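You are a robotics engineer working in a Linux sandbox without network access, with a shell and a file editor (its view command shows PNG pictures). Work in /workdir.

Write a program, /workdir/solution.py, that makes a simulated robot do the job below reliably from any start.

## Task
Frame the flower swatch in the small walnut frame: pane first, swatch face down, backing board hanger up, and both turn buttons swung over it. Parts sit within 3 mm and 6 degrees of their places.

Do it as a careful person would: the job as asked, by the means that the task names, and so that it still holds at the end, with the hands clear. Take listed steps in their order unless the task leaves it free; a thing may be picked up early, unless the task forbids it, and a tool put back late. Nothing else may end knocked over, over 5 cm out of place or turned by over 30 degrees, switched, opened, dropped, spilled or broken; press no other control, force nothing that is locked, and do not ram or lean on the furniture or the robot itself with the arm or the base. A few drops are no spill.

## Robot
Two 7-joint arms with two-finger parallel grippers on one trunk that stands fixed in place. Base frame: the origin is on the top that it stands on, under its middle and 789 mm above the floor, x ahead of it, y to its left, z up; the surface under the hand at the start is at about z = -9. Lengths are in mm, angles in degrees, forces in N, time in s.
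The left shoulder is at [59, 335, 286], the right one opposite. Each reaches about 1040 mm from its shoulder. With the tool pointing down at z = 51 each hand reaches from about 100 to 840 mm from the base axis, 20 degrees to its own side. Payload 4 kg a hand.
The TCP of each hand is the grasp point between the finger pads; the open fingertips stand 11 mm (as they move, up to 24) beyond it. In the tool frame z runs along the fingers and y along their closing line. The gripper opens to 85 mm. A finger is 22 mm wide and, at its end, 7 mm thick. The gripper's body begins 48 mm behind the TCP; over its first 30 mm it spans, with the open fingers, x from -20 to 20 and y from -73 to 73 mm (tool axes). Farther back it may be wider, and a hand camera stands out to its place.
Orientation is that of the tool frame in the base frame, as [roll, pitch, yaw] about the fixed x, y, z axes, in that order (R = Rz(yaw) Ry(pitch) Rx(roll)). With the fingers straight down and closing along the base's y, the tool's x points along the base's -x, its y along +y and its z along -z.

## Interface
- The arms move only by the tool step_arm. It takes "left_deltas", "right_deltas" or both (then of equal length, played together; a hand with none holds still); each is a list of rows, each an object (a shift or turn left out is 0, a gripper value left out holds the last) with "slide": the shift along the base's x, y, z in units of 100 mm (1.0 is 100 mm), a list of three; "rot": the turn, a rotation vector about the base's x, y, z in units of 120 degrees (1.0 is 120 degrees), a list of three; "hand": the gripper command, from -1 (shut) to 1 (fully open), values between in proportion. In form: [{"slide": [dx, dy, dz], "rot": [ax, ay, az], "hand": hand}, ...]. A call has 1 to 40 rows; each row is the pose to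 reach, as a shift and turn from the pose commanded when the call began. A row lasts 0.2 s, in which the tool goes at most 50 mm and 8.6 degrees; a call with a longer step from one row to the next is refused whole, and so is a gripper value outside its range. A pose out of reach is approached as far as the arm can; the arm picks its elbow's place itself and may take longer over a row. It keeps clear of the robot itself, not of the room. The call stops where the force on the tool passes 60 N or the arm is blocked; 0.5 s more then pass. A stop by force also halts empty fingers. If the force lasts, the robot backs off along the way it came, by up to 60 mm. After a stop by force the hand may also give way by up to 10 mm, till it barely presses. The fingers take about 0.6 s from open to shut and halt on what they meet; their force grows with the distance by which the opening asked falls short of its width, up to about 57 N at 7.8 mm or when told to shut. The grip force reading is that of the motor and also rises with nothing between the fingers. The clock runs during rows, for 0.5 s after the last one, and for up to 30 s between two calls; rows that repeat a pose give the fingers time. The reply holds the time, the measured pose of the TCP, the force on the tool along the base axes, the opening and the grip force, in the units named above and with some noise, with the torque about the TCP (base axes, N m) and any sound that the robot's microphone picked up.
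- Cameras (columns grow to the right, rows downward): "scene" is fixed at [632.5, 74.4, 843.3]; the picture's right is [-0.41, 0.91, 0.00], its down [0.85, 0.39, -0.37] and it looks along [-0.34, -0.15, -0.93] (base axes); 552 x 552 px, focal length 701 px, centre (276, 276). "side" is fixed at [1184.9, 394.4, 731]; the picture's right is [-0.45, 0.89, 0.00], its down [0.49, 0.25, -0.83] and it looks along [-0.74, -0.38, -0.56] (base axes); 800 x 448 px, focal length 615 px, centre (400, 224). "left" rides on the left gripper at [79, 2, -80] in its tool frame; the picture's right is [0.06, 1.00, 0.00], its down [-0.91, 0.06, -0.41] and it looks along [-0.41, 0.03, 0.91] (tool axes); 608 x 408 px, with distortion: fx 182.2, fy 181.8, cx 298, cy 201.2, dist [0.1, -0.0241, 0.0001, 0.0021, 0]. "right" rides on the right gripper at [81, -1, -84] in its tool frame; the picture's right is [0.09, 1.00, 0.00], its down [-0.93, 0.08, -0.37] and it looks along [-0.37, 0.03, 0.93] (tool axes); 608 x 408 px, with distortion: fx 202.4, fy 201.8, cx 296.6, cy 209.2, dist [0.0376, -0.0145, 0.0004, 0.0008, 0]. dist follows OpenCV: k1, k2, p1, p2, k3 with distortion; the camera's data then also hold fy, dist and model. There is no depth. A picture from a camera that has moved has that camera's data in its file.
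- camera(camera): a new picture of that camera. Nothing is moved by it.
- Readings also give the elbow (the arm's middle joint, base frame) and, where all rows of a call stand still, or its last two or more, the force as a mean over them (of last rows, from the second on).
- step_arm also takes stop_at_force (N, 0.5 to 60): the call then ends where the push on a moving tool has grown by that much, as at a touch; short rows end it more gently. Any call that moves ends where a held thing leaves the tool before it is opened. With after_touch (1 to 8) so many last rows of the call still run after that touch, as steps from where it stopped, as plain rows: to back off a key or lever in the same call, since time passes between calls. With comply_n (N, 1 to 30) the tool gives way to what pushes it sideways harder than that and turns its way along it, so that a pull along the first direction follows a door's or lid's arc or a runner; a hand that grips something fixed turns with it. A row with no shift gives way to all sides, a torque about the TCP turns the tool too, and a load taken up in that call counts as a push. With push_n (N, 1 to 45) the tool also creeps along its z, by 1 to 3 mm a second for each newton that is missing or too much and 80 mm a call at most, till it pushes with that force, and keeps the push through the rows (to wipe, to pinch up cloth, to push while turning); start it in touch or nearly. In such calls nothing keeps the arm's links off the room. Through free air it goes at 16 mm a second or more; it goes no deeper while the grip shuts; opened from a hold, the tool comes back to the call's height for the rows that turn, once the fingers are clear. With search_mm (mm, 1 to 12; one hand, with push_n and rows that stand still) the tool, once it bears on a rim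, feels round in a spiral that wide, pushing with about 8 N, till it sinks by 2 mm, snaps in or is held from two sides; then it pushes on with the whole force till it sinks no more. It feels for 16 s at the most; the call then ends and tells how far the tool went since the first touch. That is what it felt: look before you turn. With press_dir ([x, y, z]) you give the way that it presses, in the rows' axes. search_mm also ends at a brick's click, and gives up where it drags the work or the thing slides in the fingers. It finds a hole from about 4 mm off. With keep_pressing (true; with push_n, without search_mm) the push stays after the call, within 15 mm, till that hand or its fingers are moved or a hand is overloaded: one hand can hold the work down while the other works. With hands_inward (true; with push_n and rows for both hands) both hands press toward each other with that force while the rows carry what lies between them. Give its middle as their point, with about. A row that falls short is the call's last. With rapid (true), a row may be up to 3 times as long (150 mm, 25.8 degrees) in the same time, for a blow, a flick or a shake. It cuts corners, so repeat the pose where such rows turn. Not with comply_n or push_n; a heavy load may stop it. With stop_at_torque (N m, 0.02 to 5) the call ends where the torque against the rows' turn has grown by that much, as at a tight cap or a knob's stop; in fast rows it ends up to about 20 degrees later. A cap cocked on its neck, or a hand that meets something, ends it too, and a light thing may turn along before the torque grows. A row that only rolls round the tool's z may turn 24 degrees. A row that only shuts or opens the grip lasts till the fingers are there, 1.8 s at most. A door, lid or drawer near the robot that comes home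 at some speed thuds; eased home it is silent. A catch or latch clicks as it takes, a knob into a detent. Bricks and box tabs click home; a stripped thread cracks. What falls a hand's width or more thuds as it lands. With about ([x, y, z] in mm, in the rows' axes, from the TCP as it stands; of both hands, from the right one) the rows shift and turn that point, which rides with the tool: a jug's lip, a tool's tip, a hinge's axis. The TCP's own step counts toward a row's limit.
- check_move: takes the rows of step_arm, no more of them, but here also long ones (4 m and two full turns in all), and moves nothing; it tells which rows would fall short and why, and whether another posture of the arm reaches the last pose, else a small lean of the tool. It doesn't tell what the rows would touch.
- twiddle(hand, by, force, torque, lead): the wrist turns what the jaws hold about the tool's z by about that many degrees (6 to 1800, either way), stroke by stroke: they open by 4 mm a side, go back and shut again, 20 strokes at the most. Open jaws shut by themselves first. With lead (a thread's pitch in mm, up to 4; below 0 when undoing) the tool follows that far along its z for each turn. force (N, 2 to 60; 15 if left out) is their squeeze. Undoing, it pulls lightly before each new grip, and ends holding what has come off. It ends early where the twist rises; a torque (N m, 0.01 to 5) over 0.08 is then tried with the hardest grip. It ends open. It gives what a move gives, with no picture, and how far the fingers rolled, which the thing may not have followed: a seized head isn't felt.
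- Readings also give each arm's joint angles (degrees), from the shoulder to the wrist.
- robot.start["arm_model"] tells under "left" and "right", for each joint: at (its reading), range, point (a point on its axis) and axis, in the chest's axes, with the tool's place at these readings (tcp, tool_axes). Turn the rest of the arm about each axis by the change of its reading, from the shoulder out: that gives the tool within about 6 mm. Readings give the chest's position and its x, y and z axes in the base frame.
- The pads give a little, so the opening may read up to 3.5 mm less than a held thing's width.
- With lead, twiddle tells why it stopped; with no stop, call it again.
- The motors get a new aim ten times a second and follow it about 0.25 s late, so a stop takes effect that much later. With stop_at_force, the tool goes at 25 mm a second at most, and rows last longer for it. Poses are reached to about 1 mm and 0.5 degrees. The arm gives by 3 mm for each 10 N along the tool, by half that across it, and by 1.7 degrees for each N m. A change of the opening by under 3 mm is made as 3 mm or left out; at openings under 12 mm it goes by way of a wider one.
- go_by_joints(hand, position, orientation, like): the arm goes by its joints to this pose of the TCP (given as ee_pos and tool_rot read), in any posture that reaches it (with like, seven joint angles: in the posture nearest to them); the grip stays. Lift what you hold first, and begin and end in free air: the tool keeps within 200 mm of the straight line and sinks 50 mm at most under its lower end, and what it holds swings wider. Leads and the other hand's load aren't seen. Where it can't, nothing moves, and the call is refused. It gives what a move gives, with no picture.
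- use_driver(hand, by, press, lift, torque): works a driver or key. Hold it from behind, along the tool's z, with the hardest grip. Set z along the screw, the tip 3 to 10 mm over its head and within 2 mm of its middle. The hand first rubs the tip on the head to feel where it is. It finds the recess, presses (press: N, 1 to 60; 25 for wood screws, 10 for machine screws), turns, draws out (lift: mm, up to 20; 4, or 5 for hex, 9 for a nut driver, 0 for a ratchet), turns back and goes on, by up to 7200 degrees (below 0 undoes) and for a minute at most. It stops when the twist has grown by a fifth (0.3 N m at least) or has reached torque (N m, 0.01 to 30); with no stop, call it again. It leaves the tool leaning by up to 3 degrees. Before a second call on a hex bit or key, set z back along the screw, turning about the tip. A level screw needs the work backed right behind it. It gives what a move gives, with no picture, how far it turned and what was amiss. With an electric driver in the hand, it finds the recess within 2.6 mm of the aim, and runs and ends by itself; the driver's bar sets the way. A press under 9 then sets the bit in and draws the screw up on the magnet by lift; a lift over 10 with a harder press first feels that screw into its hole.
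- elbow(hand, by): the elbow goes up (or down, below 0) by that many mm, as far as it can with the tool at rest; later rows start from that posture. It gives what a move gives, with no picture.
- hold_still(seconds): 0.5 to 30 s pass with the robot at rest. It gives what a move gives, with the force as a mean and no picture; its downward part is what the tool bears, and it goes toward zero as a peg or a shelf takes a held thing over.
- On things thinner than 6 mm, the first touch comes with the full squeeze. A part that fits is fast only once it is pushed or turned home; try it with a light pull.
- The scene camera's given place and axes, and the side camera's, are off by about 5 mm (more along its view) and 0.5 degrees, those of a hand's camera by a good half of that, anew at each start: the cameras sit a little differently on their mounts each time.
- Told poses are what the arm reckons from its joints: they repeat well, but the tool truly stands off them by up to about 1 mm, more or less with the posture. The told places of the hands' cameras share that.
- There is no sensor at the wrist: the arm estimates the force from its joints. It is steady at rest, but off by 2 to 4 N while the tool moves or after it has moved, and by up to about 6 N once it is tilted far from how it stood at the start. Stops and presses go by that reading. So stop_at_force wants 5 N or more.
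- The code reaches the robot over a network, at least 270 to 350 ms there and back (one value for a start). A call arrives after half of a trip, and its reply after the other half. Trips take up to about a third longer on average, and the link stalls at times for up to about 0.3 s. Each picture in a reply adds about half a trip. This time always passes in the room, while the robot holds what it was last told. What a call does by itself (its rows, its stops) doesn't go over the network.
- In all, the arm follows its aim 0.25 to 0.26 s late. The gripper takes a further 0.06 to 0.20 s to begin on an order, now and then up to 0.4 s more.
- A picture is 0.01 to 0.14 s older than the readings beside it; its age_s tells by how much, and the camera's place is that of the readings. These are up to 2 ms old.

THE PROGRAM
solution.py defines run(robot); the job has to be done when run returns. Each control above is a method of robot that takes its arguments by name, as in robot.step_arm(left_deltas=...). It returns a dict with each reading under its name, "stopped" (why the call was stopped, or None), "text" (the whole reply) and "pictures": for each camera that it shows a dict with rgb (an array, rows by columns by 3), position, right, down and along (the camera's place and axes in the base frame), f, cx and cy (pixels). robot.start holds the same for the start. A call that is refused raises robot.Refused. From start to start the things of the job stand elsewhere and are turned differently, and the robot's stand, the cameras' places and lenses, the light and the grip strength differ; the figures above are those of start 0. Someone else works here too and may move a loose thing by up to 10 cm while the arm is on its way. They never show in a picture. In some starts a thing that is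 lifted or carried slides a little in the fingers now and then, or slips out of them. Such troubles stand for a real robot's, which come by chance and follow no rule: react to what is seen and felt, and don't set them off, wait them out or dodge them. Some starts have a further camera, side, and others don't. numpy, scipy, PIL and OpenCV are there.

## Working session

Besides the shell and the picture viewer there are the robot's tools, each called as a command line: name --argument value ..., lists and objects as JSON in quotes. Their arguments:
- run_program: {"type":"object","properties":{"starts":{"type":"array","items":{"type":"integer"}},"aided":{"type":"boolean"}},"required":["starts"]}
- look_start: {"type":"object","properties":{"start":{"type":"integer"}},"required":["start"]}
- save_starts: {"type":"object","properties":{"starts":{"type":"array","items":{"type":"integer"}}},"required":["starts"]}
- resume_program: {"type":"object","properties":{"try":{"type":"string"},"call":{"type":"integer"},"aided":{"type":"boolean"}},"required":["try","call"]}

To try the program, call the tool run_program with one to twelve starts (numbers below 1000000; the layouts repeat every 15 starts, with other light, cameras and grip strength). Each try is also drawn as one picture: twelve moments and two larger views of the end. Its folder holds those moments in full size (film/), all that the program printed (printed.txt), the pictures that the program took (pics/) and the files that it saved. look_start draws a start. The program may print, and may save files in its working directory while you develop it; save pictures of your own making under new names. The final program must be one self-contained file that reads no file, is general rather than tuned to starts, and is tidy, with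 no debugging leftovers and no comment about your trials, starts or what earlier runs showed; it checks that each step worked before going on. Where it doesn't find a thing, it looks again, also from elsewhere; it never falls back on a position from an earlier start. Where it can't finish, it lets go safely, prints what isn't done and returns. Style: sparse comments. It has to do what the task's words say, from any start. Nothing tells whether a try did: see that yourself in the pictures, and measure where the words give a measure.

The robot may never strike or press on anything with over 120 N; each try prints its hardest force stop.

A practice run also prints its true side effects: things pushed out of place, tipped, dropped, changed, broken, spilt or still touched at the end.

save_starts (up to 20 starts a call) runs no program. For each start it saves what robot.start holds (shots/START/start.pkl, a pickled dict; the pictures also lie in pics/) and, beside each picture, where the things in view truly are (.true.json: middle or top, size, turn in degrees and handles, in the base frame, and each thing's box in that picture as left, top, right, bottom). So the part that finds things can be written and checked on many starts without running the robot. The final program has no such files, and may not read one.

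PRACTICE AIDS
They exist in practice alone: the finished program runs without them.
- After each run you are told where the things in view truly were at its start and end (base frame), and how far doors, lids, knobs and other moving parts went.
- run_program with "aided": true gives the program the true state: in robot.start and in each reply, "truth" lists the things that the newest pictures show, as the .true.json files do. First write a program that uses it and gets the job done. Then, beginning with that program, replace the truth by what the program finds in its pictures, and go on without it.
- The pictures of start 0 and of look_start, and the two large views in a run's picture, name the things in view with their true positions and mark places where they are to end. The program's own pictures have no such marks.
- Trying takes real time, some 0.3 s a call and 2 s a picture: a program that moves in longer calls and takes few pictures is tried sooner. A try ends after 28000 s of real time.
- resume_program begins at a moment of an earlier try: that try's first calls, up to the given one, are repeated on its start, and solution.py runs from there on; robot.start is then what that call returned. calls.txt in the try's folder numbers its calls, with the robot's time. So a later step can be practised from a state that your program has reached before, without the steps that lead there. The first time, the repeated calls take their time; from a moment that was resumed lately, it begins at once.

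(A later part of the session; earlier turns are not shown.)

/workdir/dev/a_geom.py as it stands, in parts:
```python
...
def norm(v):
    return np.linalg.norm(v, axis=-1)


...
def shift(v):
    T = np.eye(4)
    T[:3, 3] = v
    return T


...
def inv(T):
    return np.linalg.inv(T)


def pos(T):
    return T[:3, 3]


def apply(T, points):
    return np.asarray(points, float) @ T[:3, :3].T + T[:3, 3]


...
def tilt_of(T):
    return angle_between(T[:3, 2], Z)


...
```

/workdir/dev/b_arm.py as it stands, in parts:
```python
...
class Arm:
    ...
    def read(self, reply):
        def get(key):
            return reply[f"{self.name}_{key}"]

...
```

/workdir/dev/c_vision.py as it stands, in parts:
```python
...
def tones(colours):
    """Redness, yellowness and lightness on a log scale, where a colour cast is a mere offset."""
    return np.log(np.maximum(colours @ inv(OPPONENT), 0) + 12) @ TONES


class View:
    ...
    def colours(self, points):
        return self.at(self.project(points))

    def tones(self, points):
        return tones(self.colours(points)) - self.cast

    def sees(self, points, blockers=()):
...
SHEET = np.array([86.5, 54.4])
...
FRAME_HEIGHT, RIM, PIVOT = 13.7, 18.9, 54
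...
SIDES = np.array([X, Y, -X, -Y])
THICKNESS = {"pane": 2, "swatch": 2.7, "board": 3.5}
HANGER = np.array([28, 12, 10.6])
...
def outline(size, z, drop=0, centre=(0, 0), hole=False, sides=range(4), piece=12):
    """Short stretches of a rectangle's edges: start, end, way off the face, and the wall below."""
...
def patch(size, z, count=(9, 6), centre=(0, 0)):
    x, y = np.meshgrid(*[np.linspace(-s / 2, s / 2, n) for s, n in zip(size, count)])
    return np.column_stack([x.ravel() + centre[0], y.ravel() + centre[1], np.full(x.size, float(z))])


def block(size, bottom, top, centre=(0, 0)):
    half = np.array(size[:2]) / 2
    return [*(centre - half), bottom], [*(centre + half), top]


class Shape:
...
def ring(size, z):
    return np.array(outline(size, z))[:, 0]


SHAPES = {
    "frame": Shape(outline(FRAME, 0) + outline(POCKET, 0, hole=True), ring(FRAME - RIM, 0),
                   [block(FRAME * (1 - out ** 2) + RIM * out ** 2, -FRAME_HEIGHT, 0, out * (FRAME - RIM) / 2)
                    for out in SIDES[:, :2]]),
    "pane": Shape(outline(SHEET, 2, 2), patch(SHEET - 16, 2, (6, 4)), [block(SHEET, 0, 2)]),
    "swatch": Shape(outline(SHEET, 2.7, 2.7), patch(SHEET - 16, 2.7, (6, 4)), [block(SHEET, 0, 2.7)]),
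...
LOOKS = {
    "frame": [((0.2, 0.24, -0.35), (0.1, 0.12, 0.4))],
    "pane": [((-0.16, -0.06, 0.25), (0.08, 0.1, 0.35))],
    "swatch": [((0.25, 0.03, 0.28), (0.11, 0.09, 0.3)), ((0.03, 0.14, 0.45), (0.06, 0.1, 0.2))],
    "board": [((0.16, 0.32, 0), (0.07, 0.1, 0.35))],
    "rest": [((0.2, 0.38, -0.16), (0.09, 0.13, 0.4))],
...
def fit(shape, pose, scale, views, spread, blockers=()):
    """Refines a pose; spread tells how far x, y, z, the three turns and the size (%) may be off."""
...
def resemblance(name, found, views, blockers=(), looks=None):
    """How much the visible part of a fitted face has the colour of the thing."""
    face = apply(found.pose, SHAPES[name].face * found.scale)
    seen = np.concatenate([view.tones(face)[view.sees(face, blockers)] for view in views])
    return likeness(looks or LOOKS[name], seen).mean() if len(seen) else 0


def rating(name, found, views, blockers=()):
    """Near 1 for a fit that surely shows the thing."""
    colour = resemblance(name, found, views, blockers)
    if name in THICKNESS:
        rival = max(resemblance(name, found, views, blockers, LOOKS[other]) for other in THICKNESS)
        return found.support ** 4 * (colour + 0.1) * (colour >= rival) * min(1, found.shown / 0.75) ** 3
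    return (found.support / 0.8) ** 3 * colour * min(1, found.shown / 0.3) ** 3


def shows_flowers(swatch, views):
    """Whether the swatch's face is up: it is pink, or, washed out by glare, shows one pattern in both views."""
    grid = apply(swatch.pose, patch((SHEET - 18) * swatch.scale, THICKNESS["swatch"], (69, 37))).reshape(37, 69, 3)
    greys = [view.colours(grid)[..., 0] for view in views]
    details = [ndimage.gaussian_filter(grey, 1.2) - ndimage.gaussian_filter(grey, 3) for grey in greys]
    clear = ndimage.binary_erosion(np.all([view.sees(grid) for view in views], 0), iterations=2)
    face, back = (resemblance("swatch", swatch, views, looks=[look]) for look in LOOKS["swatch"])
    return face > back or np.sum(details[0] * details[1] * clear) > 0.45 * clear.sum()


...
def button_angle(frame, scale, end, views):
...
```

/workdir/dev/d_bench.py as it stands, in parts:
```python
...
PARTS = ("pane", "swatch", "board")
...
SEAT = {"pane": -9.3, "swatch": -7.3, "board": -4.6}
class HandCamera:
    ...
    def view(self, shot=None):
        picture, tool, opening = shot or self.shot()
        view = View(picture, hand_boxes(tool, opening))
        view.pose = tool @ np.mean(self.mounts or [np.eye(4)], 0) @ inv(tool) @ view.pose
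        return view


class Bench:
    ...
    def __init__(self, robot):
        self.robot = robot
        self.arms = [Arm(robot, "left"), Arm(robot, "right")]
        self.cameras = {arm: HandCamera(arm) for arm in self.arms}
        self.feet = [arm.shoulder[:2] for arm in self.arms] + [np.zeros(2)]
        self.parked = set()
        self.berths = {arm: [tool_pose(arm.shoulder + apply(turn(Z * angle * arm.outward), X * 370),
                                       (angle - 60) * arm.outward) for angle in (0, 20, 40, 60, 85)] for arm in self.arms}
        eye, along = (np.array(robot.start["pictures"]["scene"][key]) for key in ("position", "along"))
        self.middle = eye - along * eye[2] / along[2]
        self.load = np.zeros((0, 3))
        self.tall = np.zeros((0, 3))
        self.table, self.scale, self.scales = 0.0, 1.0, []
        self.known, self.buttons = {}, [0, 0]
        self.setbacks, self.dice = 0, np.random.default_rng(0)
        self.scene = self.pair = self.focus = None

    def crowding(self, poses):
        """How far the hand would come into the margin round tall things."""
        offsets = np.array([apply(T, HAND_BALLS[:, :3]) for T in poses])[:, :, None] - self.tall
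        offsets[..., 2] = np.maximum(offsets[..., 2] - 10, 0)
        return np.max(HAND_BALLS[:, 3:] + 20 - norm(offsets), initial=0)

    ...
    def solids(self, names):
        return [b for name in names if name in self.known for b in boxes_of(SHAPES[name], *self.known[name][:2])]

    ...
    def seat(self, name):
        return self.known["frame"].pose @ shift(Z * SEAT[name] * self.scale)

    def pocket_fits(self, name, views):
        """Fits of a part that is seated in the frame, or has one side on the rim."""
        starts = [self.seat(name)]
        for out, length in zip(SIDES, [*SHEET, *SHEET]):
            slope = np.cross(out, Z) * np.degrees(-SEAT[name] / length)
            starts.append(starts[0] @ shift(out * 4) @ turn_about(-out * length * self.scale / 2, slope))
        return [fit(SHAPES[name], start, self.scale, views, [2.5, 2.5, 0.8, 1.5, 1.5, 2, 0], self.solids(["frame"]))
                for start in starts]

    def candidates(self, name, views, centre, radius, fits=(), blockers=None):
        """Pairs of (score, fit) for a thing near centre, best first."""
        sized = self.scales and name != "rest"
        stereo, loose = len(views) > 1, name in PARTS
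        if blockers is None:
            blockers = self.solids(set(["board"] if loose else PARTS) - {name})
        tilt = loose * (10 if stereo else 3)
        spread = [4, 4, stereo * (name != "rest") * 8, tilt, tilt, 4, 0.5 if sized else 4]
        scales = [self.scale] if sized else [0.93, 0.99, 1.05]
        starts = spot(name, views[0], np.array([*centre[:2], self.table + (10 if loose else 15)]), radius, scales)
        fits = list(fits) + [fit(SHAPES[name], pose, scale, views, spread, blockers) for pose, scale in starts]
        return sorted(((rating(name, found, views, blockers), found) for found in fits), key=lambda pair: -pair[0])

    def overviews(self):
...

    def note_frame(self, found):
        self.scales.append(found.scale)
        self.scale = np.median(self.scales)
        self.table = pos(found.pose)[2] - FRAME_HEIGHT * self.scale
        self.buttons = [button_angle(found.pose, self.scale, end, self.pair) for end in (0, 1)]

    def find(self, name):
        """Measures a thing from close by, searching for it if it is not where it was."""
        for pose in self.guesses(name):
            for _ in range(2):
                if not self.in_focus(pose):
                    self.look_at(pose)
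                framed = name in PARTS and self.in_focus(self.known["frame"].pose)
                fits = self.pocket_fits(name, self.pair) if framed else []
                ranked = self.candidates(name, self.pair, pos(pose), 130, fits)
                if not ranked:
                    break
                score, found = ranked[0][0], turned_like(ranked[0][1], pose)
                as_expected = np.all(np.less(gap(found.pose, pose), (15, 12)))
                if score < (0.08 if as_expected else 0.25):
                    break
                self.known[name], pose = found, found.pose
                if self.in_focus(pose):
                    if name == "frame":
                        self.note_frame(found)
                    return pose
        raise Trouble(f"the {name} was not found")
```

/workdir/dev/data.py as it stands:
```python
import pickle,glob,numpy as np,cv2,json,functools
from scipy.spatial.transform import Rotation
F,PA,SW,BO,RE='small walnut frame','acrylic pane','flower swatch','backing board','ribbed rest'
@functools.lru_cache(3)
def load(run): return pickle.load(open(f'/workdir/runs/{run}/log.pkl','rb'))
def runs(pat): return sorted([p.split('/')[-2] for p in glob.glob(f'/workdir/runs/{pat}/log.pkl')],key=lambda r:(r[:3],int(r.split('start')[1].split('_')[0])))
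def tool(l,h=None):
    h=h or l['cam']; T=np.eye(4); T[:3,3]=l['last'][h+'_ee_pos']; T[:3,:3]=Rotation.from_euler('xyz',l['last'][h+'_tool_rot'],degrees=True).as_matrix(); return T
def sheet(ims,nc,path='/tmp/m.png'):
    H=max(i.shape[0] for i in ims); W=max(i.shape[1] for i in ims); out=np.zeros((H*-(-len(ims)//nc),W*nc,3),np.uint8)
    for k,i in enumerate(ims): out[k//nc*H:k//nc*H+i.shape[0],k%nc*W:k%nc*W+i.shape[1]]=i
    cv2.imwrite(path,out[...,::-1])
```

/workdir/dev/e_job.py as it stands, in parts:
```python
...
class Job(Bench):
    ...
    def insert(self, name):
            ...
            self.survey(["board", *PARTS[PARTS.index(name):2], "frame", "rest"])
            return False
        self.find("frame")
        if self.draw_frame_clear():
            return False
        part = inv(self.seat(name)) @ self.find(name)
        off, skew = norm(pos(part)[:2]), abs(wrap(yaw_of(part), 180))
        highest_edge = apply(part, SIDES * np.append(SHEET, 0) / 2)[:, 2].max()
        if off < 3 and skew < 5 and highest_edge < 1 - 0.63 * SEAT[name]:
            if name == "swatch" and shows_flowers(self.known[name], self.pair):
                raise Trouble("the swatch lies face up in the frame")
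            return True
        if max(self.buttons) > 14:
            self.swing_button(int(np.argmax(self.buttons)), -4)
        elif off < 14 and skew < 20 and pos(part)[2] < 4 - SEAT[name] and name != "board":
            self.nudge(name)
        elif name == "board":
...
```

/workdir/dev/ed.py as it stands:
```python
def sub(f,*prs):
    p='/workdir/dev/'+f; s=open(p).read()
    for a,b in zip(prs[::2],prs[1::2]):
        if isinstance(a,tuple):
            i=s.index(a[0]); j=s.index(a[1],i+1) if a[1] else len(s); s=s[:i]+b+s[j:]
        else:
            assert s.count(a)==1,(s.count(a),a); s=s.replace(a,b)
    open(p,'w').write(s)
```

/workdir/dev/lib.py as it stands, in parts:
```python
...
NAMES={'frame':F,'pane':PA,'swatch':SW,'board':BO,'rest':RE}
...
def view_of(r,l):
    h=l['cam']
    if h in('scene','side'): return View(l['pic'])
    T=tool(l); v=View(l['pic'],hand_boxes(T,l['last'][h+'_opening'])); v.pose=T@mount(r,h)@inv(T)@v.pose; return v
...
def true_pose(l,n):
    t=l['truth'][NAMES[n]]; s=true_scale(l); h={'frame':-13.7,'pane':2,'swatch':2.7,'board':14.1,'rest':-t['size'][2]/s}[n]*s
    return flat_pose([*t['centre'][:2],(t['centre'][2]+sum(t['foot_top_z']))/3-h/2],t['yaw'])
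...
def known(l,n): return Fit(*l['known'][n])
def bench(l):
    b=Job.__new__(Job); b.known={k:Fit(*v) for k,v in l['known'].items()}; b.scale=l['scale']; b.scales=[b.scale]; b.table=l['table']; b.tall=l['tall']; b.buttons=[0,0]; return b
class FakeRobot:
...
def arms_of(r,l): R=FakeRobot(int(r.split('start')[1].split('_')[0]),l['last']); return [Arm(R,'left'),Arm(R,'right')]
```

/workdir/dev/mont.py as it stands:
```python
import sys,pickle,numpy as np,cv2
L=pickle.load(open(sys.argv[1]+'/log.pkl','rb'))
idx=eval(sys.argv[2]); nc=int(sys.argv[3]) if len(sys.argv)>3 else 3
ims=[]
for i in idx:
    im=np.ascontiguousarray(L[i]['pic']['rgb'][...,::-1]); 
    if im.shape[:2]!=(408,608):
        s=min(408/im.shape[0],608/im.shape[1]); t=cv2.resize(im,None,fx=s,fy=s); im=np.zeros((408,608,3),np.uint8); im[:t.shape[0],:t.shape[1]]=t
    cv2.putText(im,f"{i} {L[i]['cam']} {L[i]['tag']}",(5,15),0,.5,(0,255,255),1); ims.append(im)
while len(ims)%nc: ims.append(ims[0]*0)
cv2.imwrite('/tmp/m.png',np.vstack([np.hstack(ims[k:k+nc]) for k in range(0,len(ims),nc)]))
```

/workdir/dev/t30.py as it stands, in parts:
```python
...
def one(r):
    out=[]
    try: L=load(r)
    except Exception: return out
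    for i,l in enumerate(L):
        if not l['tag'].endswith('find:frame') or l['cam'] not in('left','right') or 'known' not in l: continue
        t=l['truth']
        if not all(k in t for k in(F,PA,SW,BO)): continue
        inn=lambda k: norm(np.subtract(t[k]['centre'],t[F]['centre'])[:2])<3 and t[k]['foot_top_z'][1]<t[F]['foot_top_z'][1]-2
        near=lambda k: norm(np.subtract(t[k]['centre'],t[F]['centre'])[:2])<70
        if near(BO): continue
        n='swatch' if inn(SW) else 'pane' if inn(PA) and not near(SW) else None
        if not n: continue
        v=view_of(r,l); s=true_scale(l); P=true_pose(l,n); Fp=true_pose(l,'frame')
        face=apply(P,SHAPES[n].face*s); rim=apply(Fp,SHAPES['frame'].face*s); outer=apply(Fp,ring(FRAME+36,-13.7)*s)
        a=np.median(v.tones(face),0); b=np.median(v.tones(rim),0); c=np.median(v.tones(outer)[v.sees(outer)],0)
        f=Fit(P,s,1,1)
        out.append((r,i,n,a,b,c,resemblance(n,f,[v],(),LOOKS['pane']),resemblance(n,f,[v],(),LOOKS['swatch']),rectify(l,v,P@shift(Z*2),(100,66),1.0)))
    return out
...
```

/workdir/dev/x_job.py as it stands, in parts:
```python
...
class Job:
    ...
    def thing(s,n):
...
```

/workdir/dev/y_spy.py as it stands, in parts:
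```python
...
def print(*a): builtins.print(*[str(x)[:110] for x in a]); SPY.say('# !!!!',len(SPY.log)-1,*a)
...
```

View /tmp/m.png

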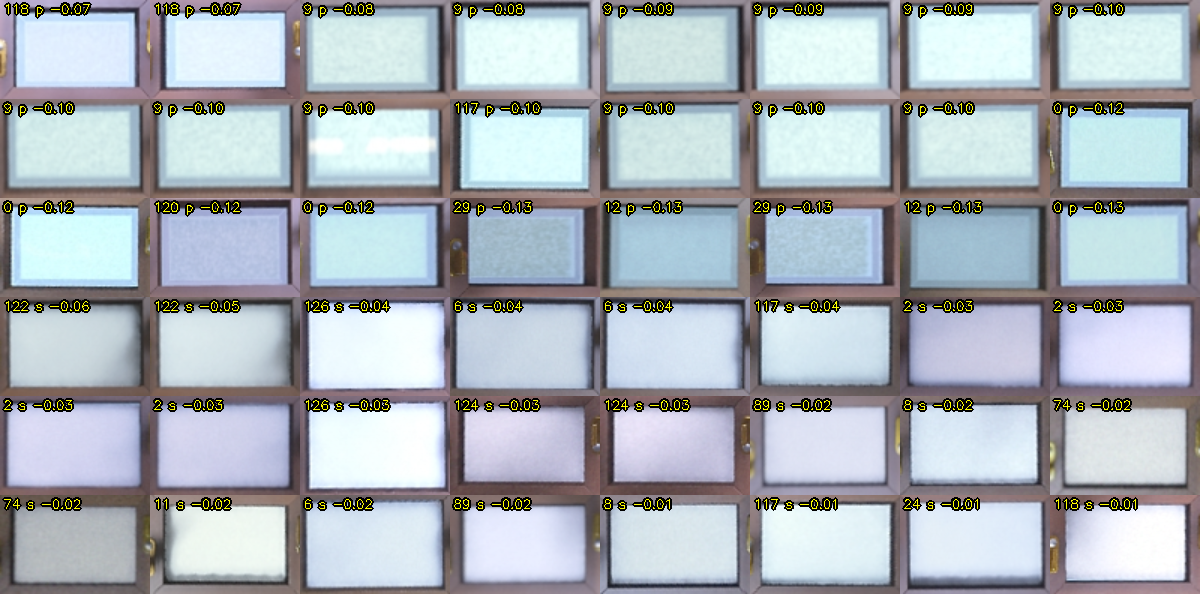

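```bash
cd /workdir/dev && cat > t31.py <<'EOF'
exec(open('lib.py').read())
import multiprocessing as mp
O=pickle.load(open('/tmp/t30.pkl','rb'))
def one(r):
    L=load(r); I={o[1]:o[2] for o in O if o[0]==r}; out=[]; used=set()
    for i in sorted(I):
        if i in used or I.get(i+1)!=I[i] or i+2>=len(L): continue
        used|={i,i+1}; n=I[i]
        if sum(o[2]==n for o in out)>3: continue
        V=[view_of(r,L[k]) for k in(i,i+1)]; b=bench(L[i+2])
        if 'frame' not in b.known: continue
        for m in('pane','swatch'):
            f=max(b.pocket_fits(m,V),key=lambda f:f.support)
            prof=[]
            for d in np.arange(0,12.1,1):
                P=apply(f.pose,(ring(SHEET-14,0)+np.array(outline(SHEET-14,0))[:,2]*(7-d))*f.scale)
                prof.append([np.where(v.sees(P,b.solids(['frame']))[:,None],v.tones(P),np.nan) for v in V])
            out.append((r,i,n,m,f.support,np.array(prof)))
    return out
if __name__=='__main__':
    with mp.Pool(2) as p: Q=sum(p.map(one,sorted({o[0] for o in O}),1),[])
    pickle.dump(Q,open('/tmp/t31.pkl','wb'))
EOF
python3 t31.py; python3 - <<'EOF'
import pickle,numpy as np,warnings; warnings.simplefilter('ignore')
np.set_printoptions(precision=3,suppress=True,linewidth=200)
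Q=pickle.load(open('/tmp/t31.pkl','rb'))
for n in('pane','swatch'):
  for m in('pane','swatch'):
    A=np.array([q[5] for q in Q if q[2]==n and q[3]==m])
    print(n,m,len(A))
    if n==m:
      for c in range(3): print('  ',c,np.nanmedian((A-A[:,8:9])[...,c],(0,2,3)))
    for a,b in((2,7),(3,7),(3,8)):
        d=np.nanmedian((A[:,a]-A[:,b])[...,0],(1,2)); e=np.nanmedian((A[:,a]-A[:,b])@[1,-.5,0],(1,2)); print('   ',a,b,np.percentile(d,[0,5,50,95,100]),np.percentile(e,[0,5,50,95,100]))
EOF
```

```text
pane pane 62
   0 [ 0.106  0.079  0.054  0.038  0.024  0.017  0.01   0.003  0.    -0.     0.     0.001  0.001]
   1 [ 0.041  0.017 -0.007 -0.02  -0.023 -0.01  -0.001 -0.     0.     0.001  0.002  0.003  0.005]
   2 [-0.313 -0.188 -0.186 -0.189 -0.162 -0.077 -0.012 -0.002  0.     0.002  0.004  0.007  0.009]
    2 7 [-0.062 -0.017  0.047  0.122  0.127] [-0.01   0.008  0.054  0.119  0.147]
    3 7 [-0.06  -0.026  0.035  0.101  0.12 ] [-0.012  0.002  0.045  0.111  0.137]
    3 8 [-0.061 -0.026  0.036  0.119  0.133] [-0.02  -0.002  0.047  0.125  0.15 ]
pane swatch 62
    2 7 [-0.062 -0.019  0.047  0.123  0.129] [-0.011  0.007  0.053  0.121  0.149]
    3 7 [-0.06  -0.024  0.036  0.104  0.123] [-0.014 -0.     0.044  0.111  0.139]
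    3 8 [-0.062 -0.026  0.037  0.117  0.135] [-0.023 -0.004  0.046  0.125  0.152]
swatch pane 50
    2 7 [-0.039 -0.034 -0.014  0.     0.051] [-0.025 -0.017  0.008  0.027  0.073]
    3 7 [-0.029 -0.026 -0.011 -0.001  0.049] [-0.021 -0.012  0.006  0.017  0.068]
    3 8 [-0.034 -0.029 -0.011 -0.001  0.052] [-0.023 -0.016  0.007  0.02   0.071]
swatch swatch 50
   0 [-0.007 -0.012 -0.013 -0.01  -0.008 -0.005 -0.003 -0.001  0.     0.001  0.001  0.002  0.002]
   1 [-0.057 -0.046 -0.041 -0.032 -0.023 -0.014 -0.008 -0.003  0.     0.002  0.004  0.005  0.006]
   2 [-0.259 -0.078 -0.047 -0.036 -0.023 -0.013 -0.007 -0.003  0.     0.002  0.004  0.005  0.005]
    2 7 [-0.037 -0.034 -0.013 -0.001  0.055] [-0.024 -0.016  0.008  0.023  0.077]
    3 7 [-0.029 -0.025 -0.01  -0.001  0.046] [-0.02  -0.012  0.006  0.016  0.067]
    3 8 [-0.034 -0.028 -0.011 -0.001  0.051] [-0.021 -0.015  0.007  0.019  0.07 ]
```

```bash
cd /workdir/dev && python3 - <<'EOF'
import pickle,numpy as np,warnings; warnings.simplefilter('ignore')
np.set_printoptions(precision=3,suppress=True,linewidth=200)
Q=pickle.load(open('/tmp/t31.pkl','rb'))
def f1(A): L=A[...,2]; return np.nanmedian(L[6]-L[4]-(L[4]-L[2]).clip(0)-(L[8]-L[6]))
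def f2(A):
    L=A[...,2]; return np.nanmedian(np.max([L[k+1]-L[k-1]-(L[k-1]-L[k-3]).clip(0)-abs(L[k+3]-L[k+1]) for k in(4,5,6)],0))
def f3(A):
    L=A[...,2]; return np.nanpercentile(np.max([L[k+1]-L[k-1]-(L[k-1]-L[k-3]).clip(0)-abs(L[k+3]-L[k+1]) for k in(4,5,6)],0),65)
def f4(A):
    L=A[...,2]; return np.nanpercentile(L[6]-L[4]-(L[4]-L[2]).clip(0),70)
for f in(f1,f2,f3,f4):
  for n in('pane','swatch'):
    v=sorted((f(q[5]),q[0][3:]+q[3][0]) for q in Q if q[2]==n); print(f.__name__,n,np.percentile([x[0] for x in v],[0,5,50,95,100]),[x[1] for x in (v[:3] if n=='pane' else v[-3:])])
EOF
```

```text
f1 pane [0.027 0.043 0.099 0.155 0.164] ['_start125s', '_start125p', '_start24s']
f1 swatch [-0.057 -0.054 -0.02  -0.004 -0.002] ['_start13p', '_start116s', '_start116p']
f2 pane [0.03  0.054 0.101 0.162 0.169] ['_start125s', '_start125p', '_start89s']
f2 swatch [-0.043 -0.036 -0.008  0.005  0.01 ] ['_start124p', '_start11s', '_start11p']
f3 pane [0.042 0.069 0.118 0.184 0.192] ['_start125s', '_start125p', '_start89p']
f3 swatch [-0.028 -0.02  -0.001  0.008  0.021] ['_start76p', '_start11s', '_start11p']
f4 pane [0.057 0.081 0.149 0.211 0.227] ['_start125s', '_start125p', '_start29s']
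f4 swatch [-0.018 -0.015 -0.002  0.005  0.008] ['_start76p', '_start44p', '_start124s']
```

```bash
cd /workdir/dev && python3 - <<'EOF'
from ed import sub
sub('c_vision.py',('def rating(','def shows_flowers'),'''def shows_ledge(sheet, views, blockers):
    """Whether the frame's ledge shows through a sheet in the pocket, as a sharp-edged dark band."""
    outward = np.array(outline(SHEET - 14, 0))[:, 2]
    points = apply(sheet.pose, np.array([ring(SHEET - 14, 0) + outward * step for step in (1, 3, 5)]) * sheet.scale)
    inner, band, outer = np.hstack([view.tones(points)[:, view.sees(points, blockers).all(0), 2] for view in views])
    return np.sum(inner - band - np.maximum(band - outer, 0) > 0.03) > 0.3 * len(band)


def rating(name, found, views, blockers=(), framed=False):
    """Near 1 for a fit that surely shows the thing."""
    colour = resemblance(name, found, views, blockers)
    if name not in THICKNESS:
        return (found.support / 0.8) ** 3 * colour * min(1, found.shown / 0.3) ** 3
    odds = {other: resemblance(name, found, views, blockers, LOOKS[other]) for other in THICKNESS}
    if framed:
        odds["pane"] *= 3 if shows_ledge(found, views, blockers) else 0.5
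    else:
        odds[name] *= 1.5
    return found.support ** 4 * (colour + 0.1) * (odds[name] == max(odds.values())) * min(1, found.shown / 0.75) ** 3


''',
'((0.03, 0.14, 0.45), (0.06, 0.1, 0.2))','((0.01, 0.1, 0.46), (0.06, 0.11, 0.2))')
sub('d_bench.py','''        return sorted(((rating(name, found, views, blockers), found) for found in fits), key=lambda pair: -pair[0])
''','''        scores = [rating(name, found, views, blockers, stereo and self.over_pocket(found.pose)) for found in fits]
        return sorted(zip(scores, fits), key=lambda pair: -pair[0])
''','''    def pocket_fits(self''','''    def over_pocket(self, pose):
        return "frame" in self.known and norm((pos(pose) - pos(self.known["frame"].pose))[:2]) < 4

    def pocket_fits(self''')
EOF
cat > t32.py <<'EOF'
exec(open('lib.py').read())
import multiprocessing as mp
def one(r):
    out=[]; L=load(r); I=[i for i,l in enumerate(L) if l['tag'].endswith('find:frame') and l['cam'] in('left','right') and 'known' in l]
    zs=[]
    for i in I[::2]:
        if i+1 not in I or i+2>=len(L): continue
        l=L[i+1]; t=l['truth']
        if not all(k in t for k in(F,PA,SW,BO)): continue
        b=bench(L[i+2])
        if 'frame' not in b.known: continue
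        zs.append(pos(b.known['frame'].pose)[2])
        d=lambda k: norm(np.subtract(t[k]['centre'],t[F]['centre'])[:2])
        if any(8<d(k)<75 for k in(PA,SW,BO)): continue
        n=([None]+[m for m in PARTS if d(NAMES[m])<=8])[-1]
        if sum(o['n']==n for o in out)>(3 if n=='board' else 1): continue
        V=[view_of(r,L[k]) for k in(i,i+1)]; sc={}; hi={}
        for m in PARTS:
            bl=b.solids({'board'}-{m}) if n!='board' else []
            s,f=max(((rating(m,f,V,bl,b.over_pocket(f.pose)),f) for f in b.pocket_fits(m,V)),key=lambda p:p[0]); sc[m]=s; hi[m]=f
        o=dict(r=r,i=i,n=n,sc=sc,zs=list(zs),fe=zs[-1]-pos(true_pose(l,'frame'))[2],scale=b.scale,btn=[x['now'] for x in t.values() if 'button' in x['name']])
        if n:
            p=inv(b.seat(n))@hi[n].pose; o.update(rel=p,tilt=t[NAMES[n]]['tilt'],tz=pos(true_pose(l,n))[2]-pos(true_pose(l,'frame'))[2]-SEAT[n]*b.scale)
        out.append(o)
    return out
if __name__=='__main__':
    with mp.Pool(2) as p: Q=sum(p.map(one,[r for r in runs('0*') if r>='007'],1),[])
    pickle.dump(Q,open('/tmp/t32.pkl','wb'))
    for n in(None,)+PARTS:
        for m in PARTS:
            v=sorted((round(o['sc'][m],2),o['r'],o['i']) for o in Q if o['n']==n); print(n,m,len(v),v[:3] if n==m else v[-3:])
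EOF
time python3 t32.py | sed 's/np.float[0-9]*//g'
```

```text
None pane 82 [((0.08), '012_start10', 16), ((0.08), '013_start28', 9), ((0.08), '014_start44', 9)]
None swatch 82 [((0.04), '016_start74', 9), ((0.04), '016_start74', 16), ((0.04), '016_start89', 16)]
None board 82 [((0.0), '018_start125', 16), ((0.0), '018_start126', 9), ((0.01), '009_start6', 9)]
pane pane 72 [((0.34), '018_start118', 34), ((0.44), '010_start5', 23), ((0.45), '011_start5', 23)]
pane swatch 72 [((0.0), '018_start125', 25), ((0.0), '018_start125', 27), ((0.0), '018_start126', 16)]
pane board 72 [((0.0), '018_start125', 25), ((0.0), '018_start125', 27), ((0.0), '018_start126', 16)]
swatch pane 52 [((0.0), '018_start125', 33), ((0.0), '018_start125', 38), ((0.0), '018_start126', 22)]
swatch swatch 52 [((0.13), '012_start13', 29), ((0.26), '012_start13', 36), ((0.26), '013_start29', 29)]
swatch board 52 [((0.0), '018_start125', 33), ((0.0), '018_start125', 38), ((0.0), '018_start126', 22)]
board pane 92 [((0.0), '018_start125', 54), ((0.0), '018_start126', 30), ((0.0), '018_start126', 33)]
board swatch 92 [((0.0), '018_start125', 54), ((0.0), '018_start126', 30), ((0.0), '018_start126', 33)]
board board 92 [((0.37), '009_start3', 44), ((0.45), '014_start44', 43), ((0.46), '018_start116', 44)]
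real	0m50.442s
user	1m38.266s
sys	0m1.112s
```

```bash
cd /workdir/dev && python3 - <<'EOF'
exec(open('lib.py').read())
Q=pickle.load(open('/tmp/t32.pkl','rb'))
for n in PARTS:
    A=[]
    for o in Q:
        if o['n']!=n: continue
        h=apply(o['rel'],SIDES*np.append(SHEET,0)/2)[:,2].max(); d=o['zs'][-1]-np.median(o['zs']); d0=o['zs'][-1]-o['zs'][0]
        seated=min(o['tilt'],180-o['tilt'])<2 and o['tz']<1.6
        if seated: A.append([h,h+d,h+d0,pos(o['rel'])[2],pos(o['rel'])[2]+d,tilt_of(o['rel']),o['fe'],o['fe']-d,o['tz']])
        if not seated or h>.3-.63*SEAT[n]: print(n,o['r'],o['i'],'seated' if seated else 'NOT',o['tilt'],np.array([o['tz'],h,h+d,h+d0,o['fe']]),pos(o['rel']),round(tilt_of(o['rel']),1))
    A=np.array(A); print(n,'h, h_med, h_first, z, z_med, tilt, fe, fe_med, tz; limit',1-.63*SEAT[n]); print(A.mean(0),A.std(0),A.max(0),sep='\n')
EOF
```

```text
pane 009_start3 25 NOT 6 [ 4.44  9.52  9.32  8.67 -0.43] [ 1.99 -0.52  5.22] 5.7
pane 010_start9 18 NOT 8 [ 5.46 11.49 11.67 11.85 -0.77] [0.25 0.36 6.23] 7.0
pane 010_start9 20 NOT 8 [ 5.46 11.3  11.31 11.67 -0.77] [0.18 0.39 6.12] 6.9
pane 010_start12 24 NOT 8 [ 5.44 11.55 11.55 11.42 -0.19] [-0.21 -0.61  5.76] 7.7
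pane 010_start12 26 NOT 8 [ 5.45 11.74 11.64 11.41 -0.38] [-0.14 -0.39  6.01] 7.6
pane 011_start4 24 NOT 11 [ 4.37  9.33  9.33  9.33 -0.57] [0.69 3.64 4.71] 9.8
pane 011_start7 23 NOT 0 [9.05 9.01 9.7  9.7  0.69] [-1.04 -1.02  8.37] 1.4
pane 011_start7 25 NOT 0 [9.05 9.36 9.63 9.9  0.54] [-1.21 -0.72  8.6 ] 1.7
pane 013_start24 16 NOT 6 [ 4.48  9.22  9.14  9.05 -0.96] [1.55 0.63 4.79] 5.9
pane 013_start28 23 NOT 11 [ 4.32  8.55  9.14  9.14 -0.32] [-0.05 -3.09  4.34] 8.9
pane 016_start74 26 NOT 6 [ 4.01  9.16  9.21  9.4  -0.46] [-1.55  0.42  4.52] 6.2
pane 016_start74 28 NOT 6 [ 4.02  9.21  8.93  9.08 -0.83] [-1.32  0.37  4.53] 6.2
pane 018_start125 25 NOT 6 [4.44 8.83 9.4  9.4  0.29] [1.53 0.64 4.69] 5.6
pane h, h_med, h_first, z, z_med, tilt, fe, fe_med, tz; limit 6.859000000000001
[ 1.18  1.25  1.33  0.86  0.93  0.64 -0.33 -0.4  -0.27]
[0.54 0.51 0.59 0.45 0.42 0.36 0.66 0.59 0.29]
[2.82 2.41 2.76 2.01 1.75 1.4  1.51 0.93 0.49]
swatch 011_start6 23 NOT 175 [4.06 7.71 7.96 7.96 0.56] [ 2.39 -0.14  4.02] 4.9
swatch 011_start6 25 NOT 175 [ 4.06  8.22  8.02  7.82 -0.08] [ 1.19 -0.04  4.72] 4.7
swatch 012_start14 29 NOT 172 [ 3.5   8.92  8.98  8.69 -0.33] [0.19 1.53 4.68] 9.0
swatch 012_start14 31 NOT 172 [ 3.5   8.89  8.91  8.69 -0.3 ] [0.19 1.55 4.7 ] 8.9
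swatch 013_start2 27 seated 180 [-0.19  6.2   5.96  5.78 -1.4 ] [ 0.25 -0.55  3.76] 5.1
swatch 013_start2 29 seated 180 [-0.19  5.15  4.74  4.38 -1.75] [ 0.08 -0.57  3.2 ] 4.1
swatch 018_start116 29 seated 180 [ 0.22  4.93  4.2   3.66 -1.38] [ 0.48 -0.97  3.18] 3.7
swatch h, h_med, h_first, z, z_med, tilt, fe, fe_med, tz; limit 5.599
[ 1.96  2.01  2.09  1.09  1.14  1.86 -0.38 -0.43 -0.1 ]
[1.13 1.07 1.12 0.71 0.69 1.07 0.75 0.51 0.17]
[6.2  5.96 5.78 3.76 3.52 5.14 1.   0.97 0.41]
board 013_start2 37 NOT 3 [ 2.35  5.88  5.64  5.26 -1.6 ] [1.76 0.4  3.8 ] 2.9
board 013_start24 32 NOT 5 [ 2.23  6.11  6.16  6.09 -0.8 ] [ 0.03 -2.    3.58] 5.3
board 013_start26 36 seated 0 [ 0.39  3.53  2.65  2.58 -1.58] [-0.29 -0.66  2.19] 2.8
board 013_start26 39 seated 0 [ 0.4   3.36  2.63  2.42 -1.57] [-0.22 -0.64  1.93] 3.1
board 018_start116 37 seated 0 [ 0.41  4.3   3.16  2.14 -2.27] [0.61 0.07 2.84] 3.1
board 018_start116 44 seated 0 [ 0.41  4.65  3.1   1.97 -2.8 ] [0.65 0.44 3.24] 3.0
board 018_start116 52 seated 0 [ 0.41  3.65  2.92  1.78 -1.98] [-0.01  0.65  2.43] 2.7
board 018_start118 49 NOT 3 [2.09 4.85 5.12 5.73 0.03] [-0.94 -0.53  2.56] 3.3
board 018_start119 36 NOT 5 [2.03 5.69 5.69 5.98 0.61] [-0.02  3.92  2.92] 5.9
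board 018_start121 29 NOT 3 [ 2.36  5.88  5.32  4.68 -1.18] [-1.46 -0.57  3.63] 3.7
board 018_start125 48 NOT 3 [2.01 5.22 5.89 5.89 0.39] [-1.01  0.48  2.76] 3.6
board h, h_med, h_first, z, z_med, tilt, fe, fe_med, tz; limit 3.8979999999999997
[ 1.89  1.88  2.04  0.87  0.85  2.21 -0.36 -0.35  0.  ]
[0.73 0.58 0.71 0.57 0.4  0.65 0.74 0.53 0.3 ]
[4.65 3.16 3.56 3.24 1.91 4.12 0.87 0.93 0.52]
```

```bash
cd /workdir/dev && python3 - <<'EOF'
from ed import sub
sub('d_bench.py',('    def note_frame','    def find('),'''    def note_frame(self, found):
        """The frame's size and height do not change, so all looks at it count toward them."""
        self.measures.append((found.scale, pos(found.pose)[2]))
        self.scale, rim = np.median(self.measures, 0)
        self.table = rim - FRAME_HEIGHT * self.scale
        found = fit(SHAPES["frame"], shift(Z * (rim - pos(found.pose)[2])) @ found.pose, self.scale, self.pair,
                    [0.7, 0.7, 0, 0, 0, 0.5, 0], self.solids(PARTS))
        self.known["frame"] = found
        self.buttons = [button_angle(found.pose, self.scale, end, self.pair) for end in (0, 1)]

''','self.table, self.scale, self.scales = 0.0, 1.0, []','self.table, self.scale, self.measures = 0.0, 1.0, []',
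'sized = self.scales and','sized = self.measures and',
'if score < (0.08 if as_expected else 0.25):','if score < (0.25 if not as_expected else 0.17 if name == "pane" else 0.08):')
sub('e_job.py','highest_edge < 1 - 0.63 * SEAT[name]','highest_edge < min(-SEAT[name] - 0.6, 6.7)')
sub('lib.py','b.scales=[b.scale]','b.measures=[(b.scale,b.table+13.7*b.scale)]')
EOF
sed -n '/^# 26 find:swatch/,/^# 31 find:swatch/p' ../runs/018_start118/trace.txt | grep -v check_move | sed 's/ \[ *[-0-9]* [ 0-9-]*\]$//' | cut -c1-150; sed -n '/^# 26 find:swatch/,/^# 31 find:swatch/p' ../runs/018_start120/trace.txt | grep -v check_move | sed 's/ \[ *[-0-9]* [ 0-9-]*\]$//' | cut -c1-150 | grep -v "find:\(frame\|swatch\) [lr]"; python3 mont.py ../runs/018_start118 '[27,28,29,39]' 2
```

```text
# 26 find:swatch sup0.99 s0.922 err[-1.5  0.7  0.6] yaw-0.2 tilt0.4/0
# 26 refresh_rest sup0.96 err[8.7 0.  0.7] yaw-0.2 tilt0.0/0
   approach:swatch r 2 t 185.2 [272.7, -325.4, 69.8] F [-2.2, 1.7, -2.2] o 14.7 0.0
   approach:swatch r 18 t 189.6 [231.6, -325.3, 50.6] F [-2.6, 0.2, -2.1] o 14.7 0.1
   pic 27 right scoop_up/approach:swatch
# 27 approach:swatch right
   scoop_up r 7 t 192.3 [231.4, -324.8, 32.5] F [-1.2, 0.3, -3.4] o 14.7 0.1
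   scoop_up r 14 t 195.9 [216.0, -323.6, 29.9] F [1.0, 1.2, 2.9] o 14.7 0.2
      ~ swatch [180.0, -320.0, 15.0] 84.0 0 [14.0, 17.0]
      ~ rest [271.0, -330.0, 6.0] -6.0 0 [-2.0, 14.0]
   scoop_up r 7 t 198.1 [211.1, -323.1, 49.1] F [-1.1, 0.3, -3.7] o 2.9 64.1
      ~ swatch [174.0, -319.0, 26.0] 83.0 27 [12.0, 39.0]
      ~ rest [272.0, -331.0, 6.0] -6.0 0 [-2.0, 14.0]
# 27 pinched 2.9 [ 0.  -2.5 -4.8]
   scoop_up r 22 t 203.4 [337.2, -336.7, 83.9] F [-2.4, 0.4, -0.8] o 2.9 63.9
      ~ swatch [337.0, -337.0, 39.0] 84.0 87 [14.0, 65.0]
   scoop_up r 2 t 204.8 [337.2, -336.6, 83.7] F [-2.4, 0.5, -0.8] o 12.8 0.0
      ~ swatch [339.0, -337.0, 39.0] 83.0 81 [14.0, 64.0]
   scoop_up r 7 t 207.1 [336.6, -336.9, 67.8] F [-0.6, 0.5, -0.6] o 12.8 0.1
      ~ swatch [339.0, -337.0, 39.0] 84.0 82 [14.0, 64.0]
   scoop_up r 3 t 208.9 [336.8, -336.9, 67.9] F [-0.6, 0.5, -0.5] o 2.9 64.6
      ~ swatch [338.0, -337.0, 39.0] 84.0 89 [14.0, 64.0]
# 27 scoop_up 35 -1 6.7 0.0 0 right
# 27 pinched 2.9 [ -0.    1.2 -19.7]
   lay_in r 19 t 213.5 [308.3, -201.9, 84.8] F [-0.6, -0.3, -0.6] o 2.9 64.3
      ~ swatch [310.0, -202.0, 39.0] -2.0 91 [14.0, 65.0]
      ~ swatch [310.0, -202.0, 40.0] -2.0 91 [14.0, 65.0]
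   pic 28 right /lay_in
# 28 frame_in sup0.82 err[-0.9 -0.3 -0.5] yaw0.0 tilt0.0/0
   lay_in r 7 t 216.4 [307.9, -202.3, 63.9] F [-1.1, 0.5, 6.6] o 2.9 64.0
      ~ pane [309.0, -202.0, 3.0] -23.0 0 [2.0, 4.0]
      ~ swatch [309.0, -202.0, 24.0] -2.0 47 [4.0, 44.0]
   lay_in r 8 t 218.8 [304.4, -212.1, 57.9] F [0.2, 0.1, 0.1] o 2.9 63.5
      ~ frame [319.0, -180.0, 5.0] -31.0 0 [-2.0, 11.0]
      ~ pane [318.0, -179.0, 3.0] -31.0 0 [2.0, 4.0]
      ~ swatch [305.0, -210.0, 21.0] -23.0 25 [4.0, 39.0]
   lay_in r 2 t 220.2 [304.4, -212.1, 57.8] F [0.3, -0.7, -2.7] o 14.1 0.0
      ~ pane [319.0, -179.0, 3.0] -31.0 0 [2.0, 4.0]
      ~ swatch [311.0, -200.0, 12.0] -18.0 1 [11.0, 14.0]
   lay_in r 6 t 222.3 [303.1, -215.2, 44.2] F [-2.9, -1.2, -2.3] o 14.1 0.0
   lay_in r 4 t 224.7 [303.1, -215.1, 44.3] F [-2.9, -1.1, -2.3] o 49.9 0.1
   lay_in r 26 t 230.8 [309.9, -198.5, 32.0] F [-0.8, 0.4, -1.9] o 49.9 0.0
      ~ swatch [312.0, -198.0, 13.0] -18.0 6 [8.0, 17.0]
   lay_in r 2 t 232.0 [309.9, -198.5, 32.0] F [-0.8, 0.4, -1.9] o 49.9 0.1
   lay_in r 5 t 233.8 [310.1, -198.5, 62.2] F [-2.2, -1.4, -1.6] o 49.9 0.2
# 28 lay_in
   find:frame r 17 t 238.0 [342.9, -573.6, 286.1] F [0.0, 2.0, -1.7] o 49.9 0.0
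   find:frame l 24 t 244.0 [334.7, -150.0, 99.0] F [1.4, -0.2, -0.5] o 84.8 0.0
   pic 29 left /find:frame
   find:frame l 8 t 246.9 [252.5, -185.2, 98.6] F [3.0, 0.4, 0.5] o 84.8 0.0
   pic 30 left /find:frame
   find:frame l 22 t 252.8 [432.9, 333.8, 286.4] F [1.3, -0.6, 0.1] o 84.8 0.1
   find:frame r 12 t 256.0 [91.9, -704.4, 286.6] F [0.8, -0.4, -0.7] o 49.9 0.1
   pic 31 scene /find:frame
# 31 find:frame sup0.59 s0.919 err[-0.1 -0.1 -0.4] yaw0.1 tilt0.0/0 [6. 2.] [0.0, 0.0]
# 31 find:swatch sup0.96 s0.921 err[ 0.5 -0.1  0.3] yaw-0.2 tilt7.6/6 REL [-3.7 18.9  7.8] 12.6 7.6
# 26 find:swatch sup0.99 s0.980 err[ 1.2 -0.4  0.6] yaw-0.3 tilt0.6/0
# 26 refresh_rest sup0.90 err[-20.1  -1.6   0.7] yaw-0.3 tilt0.0/0
    r 13 t 173.6 [406.7, -462.3, 286.1] F [1.5, 1.1, -0.3] o 84.8 0.0
   approach:swatch l 2 t 176.0 [406.5, 461.3, 285.7] F [-0.7, 1.8, -0.5] o 13.9 0.4
   approach:swatch l 32 t 183.2 [475.9, -128.0, 43.1] F [0.4, 1.2, -0.9] o 13.9 0.1
   pic 27 left scoop_up/approach:swatch
# 27 approach:swatch left
   scoop_up l 7 t 186.0 [475.6, -128.0, 24.7] F [0.4, 0.8, 0.2] o 13.9 0.1
   scoop_up l 13 t 189.4 [465.2, -137.0, 22.1] F [1.2, 1.0, 0.9] o 13.9 0.1
      ~ swatch [437.0, -160.0, 8.0] 131.0 0 [6.0, 9.0]
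      ~ rest [507.0, -99.0, -1.0] 41.0 0 [-9.0, 6.0]
   scoop_up l 7 t 191.7 [460.9, -140.7, 44.1] F [0.5, 2.1, -3.3] o 2.9 81.5
      ~ swatch [431.0, -165.0, 19.0] 131.0 30 [4.0, 34.0]
      ~ rest [508.0, -99.0, -1.0] 41.0 0 [-9.0, 7.0]
# 27 pinched 2.9 [-1.1  1.6 -4.2]
   scoop_up l 15 t 195.2 [467.3, -135.4, 80.4] F [-1.5, 1.8, -0.6] o 0.0 68.4 [47 54 -4 64  3 63 -1] stopped in row 14 (left hand): the held thing lef
      ~ swatch [470.0, -131.0, 8.0] 131.0 0 [6.0, 10.0]
# !!!! 27 Trying again: stopped in row 14 (left hand): the held thing left the tool; the commanded pose is now the measured one
   back_off l 2 t 196.6 [467.3, -135.4, 80.3] F [-1.7, 1.9, -0.6] o 12.0 0.1
   back_off l 5 t 198.4 [467.4, -135.6, 111.3] F [1.2, 1.3, -0.9] o 12.0 0.2
# 27 back_off
   pic 28 left /find:frame
   pic 29 left /find:frame
# 29 find:frame sup0.84 s0.973 err[ 0.2 -0.3  0.4] yaw-0.4 tilt0.0/0 [5. 2.] [0.0, 0.0]
   pic 30 left /find:swatch
   pic 31 left /find:swatch
# 31 find:swatch sup0.93 s0.975 err[-0.1 -0.3  0.9] yaw-0.3 tilt0.3/0
```

View /tmp/m.png

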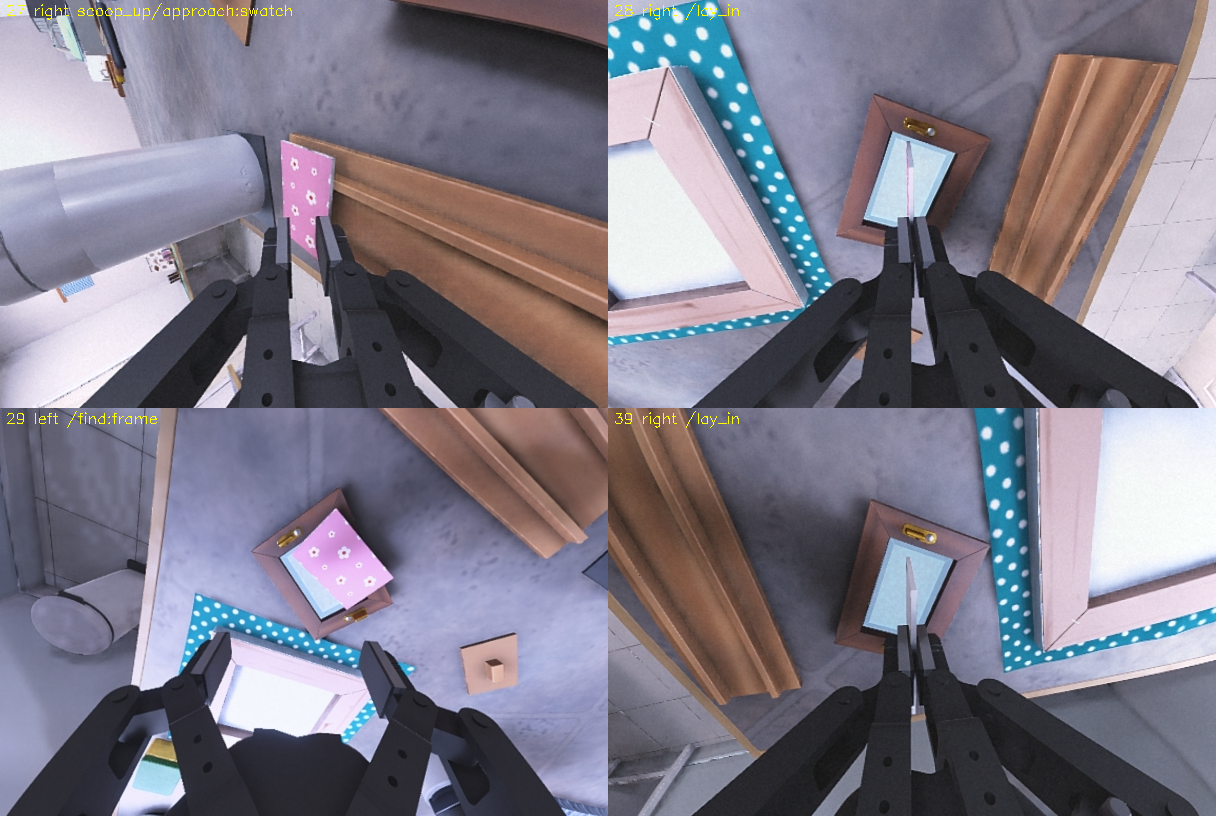

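```bash
cd /workdir/dev && cat > t33.py <<'EOF'
exec(open('lib.py').read())
import multiprocessing as mp
H0=Shape(outline(HANGER,14.1,piece=7),patch(HANGER[:2]-6,14.1,(4,2)),[block(HANGER,3.5,14.1)])
def contrast(f,V):
    def rough(v,size,skip):
        g=patch(size,3.5,(int(size[0]),int(size[1]))); G=apply(f.pose,g*f.scale).reshape(int(size[1]),-1,3)
        a=np.log(v.colours(G)[...,0]+12); m=ndimage.gaussian_gradient_magnitude(a,1.2)
        s=ndimage.binary_erosion(v.sees(G),iterations=3,border_value=1)
        return np.percentile(m[s],95) if s.any() else 0
    return [rough(v,(50,32),0) for v in V]
def one(r):
    out=[]; L=load(r); I=[i for i,l in enumerate(L) if l['tag'].endswith('find:board') and l['cam'] in('left','right') and 'known' in l]
    for i in I[::2]:
        if i+1 not in I or i+2>=len(L) or 'find:board' in L[i+2]['tag']: continue
        V=[view_of(r,L[k]) for k in(i,i+1)]; f=known(L[i+2],'board')
        out.append((L[i+1]['truth'][BO]['tilt']>90,round(fit(H0,f.pose,f.scale,V,[.5,.5,.5,0,0,.5,0]).support,2),round(max(contrast(f,V)),3),r,i))
    return out
if __name__=='__main__':
    with mp.Pool(2) as p: Q=sum(p.map(one,[r for r in runs('0*') if r>='007'],1),[])
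    for u in(0,1):
        q=[x for x in Q if x[0]==u]; print(u,len(q))
        for c in(1,2): v=sorted(q,key=lambda x:x[c]); print('  ',[float(x[c]) for x in v[:6]+v[-6:]],v[0][3:])
EOF
python3 t33.py | sed 's/\([0-9]\.[0-9][0-9][0-9]\)[0-9]*/\1/g'
```

```text
0 96
   [0.77, 0.78, 0.78, 0.79, 0.8, 0.81, 0.97, 0.97, 0.97, 0.97, 0.98, 0.98] ('011_start4', 11)
   [0.093, 0.100, 0.111, 0.115, 0.118, 0.118, 0.234, 0.236, 0.241, 0.245, 0.259, 0.261] ('018_start116', 31)
1 16
   [0.01, 0.02, 0.02, 0.02, 0.02, 0.02, 0.02, 0.02, 0.02, 0.02, 0.02, 0.03] ('018_start124', 75)
   [0.007, 0.007, 0.007, 0.007, 0.008, 0.008, 0.009, 0.009, 0.009, 0.009, 0.009, 0.009] ('018_start124', 35)
```

```bash
cd /workdir/dev && python3 - <<'EOF'
exec(open('lib.py').read())
L=load('018_start124'); l=L[19]; b=bench(l); arm=arms_of('018_start124',l)[0]
print(b.table,len(b.tall)); t=b.tall; m=norm(t[:,:2]-[140,-195])<170; print(np.unique(np.round(t[m]/30)*30,axis=0).astype(int).tolist())
for h in(0,45,95,175): print(h,b.crowding([shift(Z*h)@arm.pose]),b.crowding([shift([-35,10,h])@arm.pose]))
EOF
grep -h -E "^   (set_down:board|drop_in:[a-z]*|lay_in) [lr]" ../runs/01[1-8]*/trace.txt | awk '{z=$8; gsub(/[],]/,"",z); print $1, $3}' | awk '$2>=28' | sort | uniq -c | sort -k3 -n | tail -30 | awk '{printf "%s:%s×%s ",$2,$3,$1}'
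```

```text
drop_in:board:28×1 drop_in:pane:28×2 lay_in:28×3 drop_in:pane:29×1 lay_in:29×16 drop_in:pane:30×1 lay_in:30×9 set_down:board:31×4 drop_in:board:31×5 drop_in:board:33×3 drop_in:pane:34×1 set_down:board:36×1 drop_in:board:38×1 lay_in:40×1 drop_in:pane:40×10 Traceback (most recent call last):
  File "<stdin>", line 2, in <module>
  File "<string>", line 35, in bench
AttributeError: 'Job' object has no attribute 'table'. Did you mean: 'take'?
```

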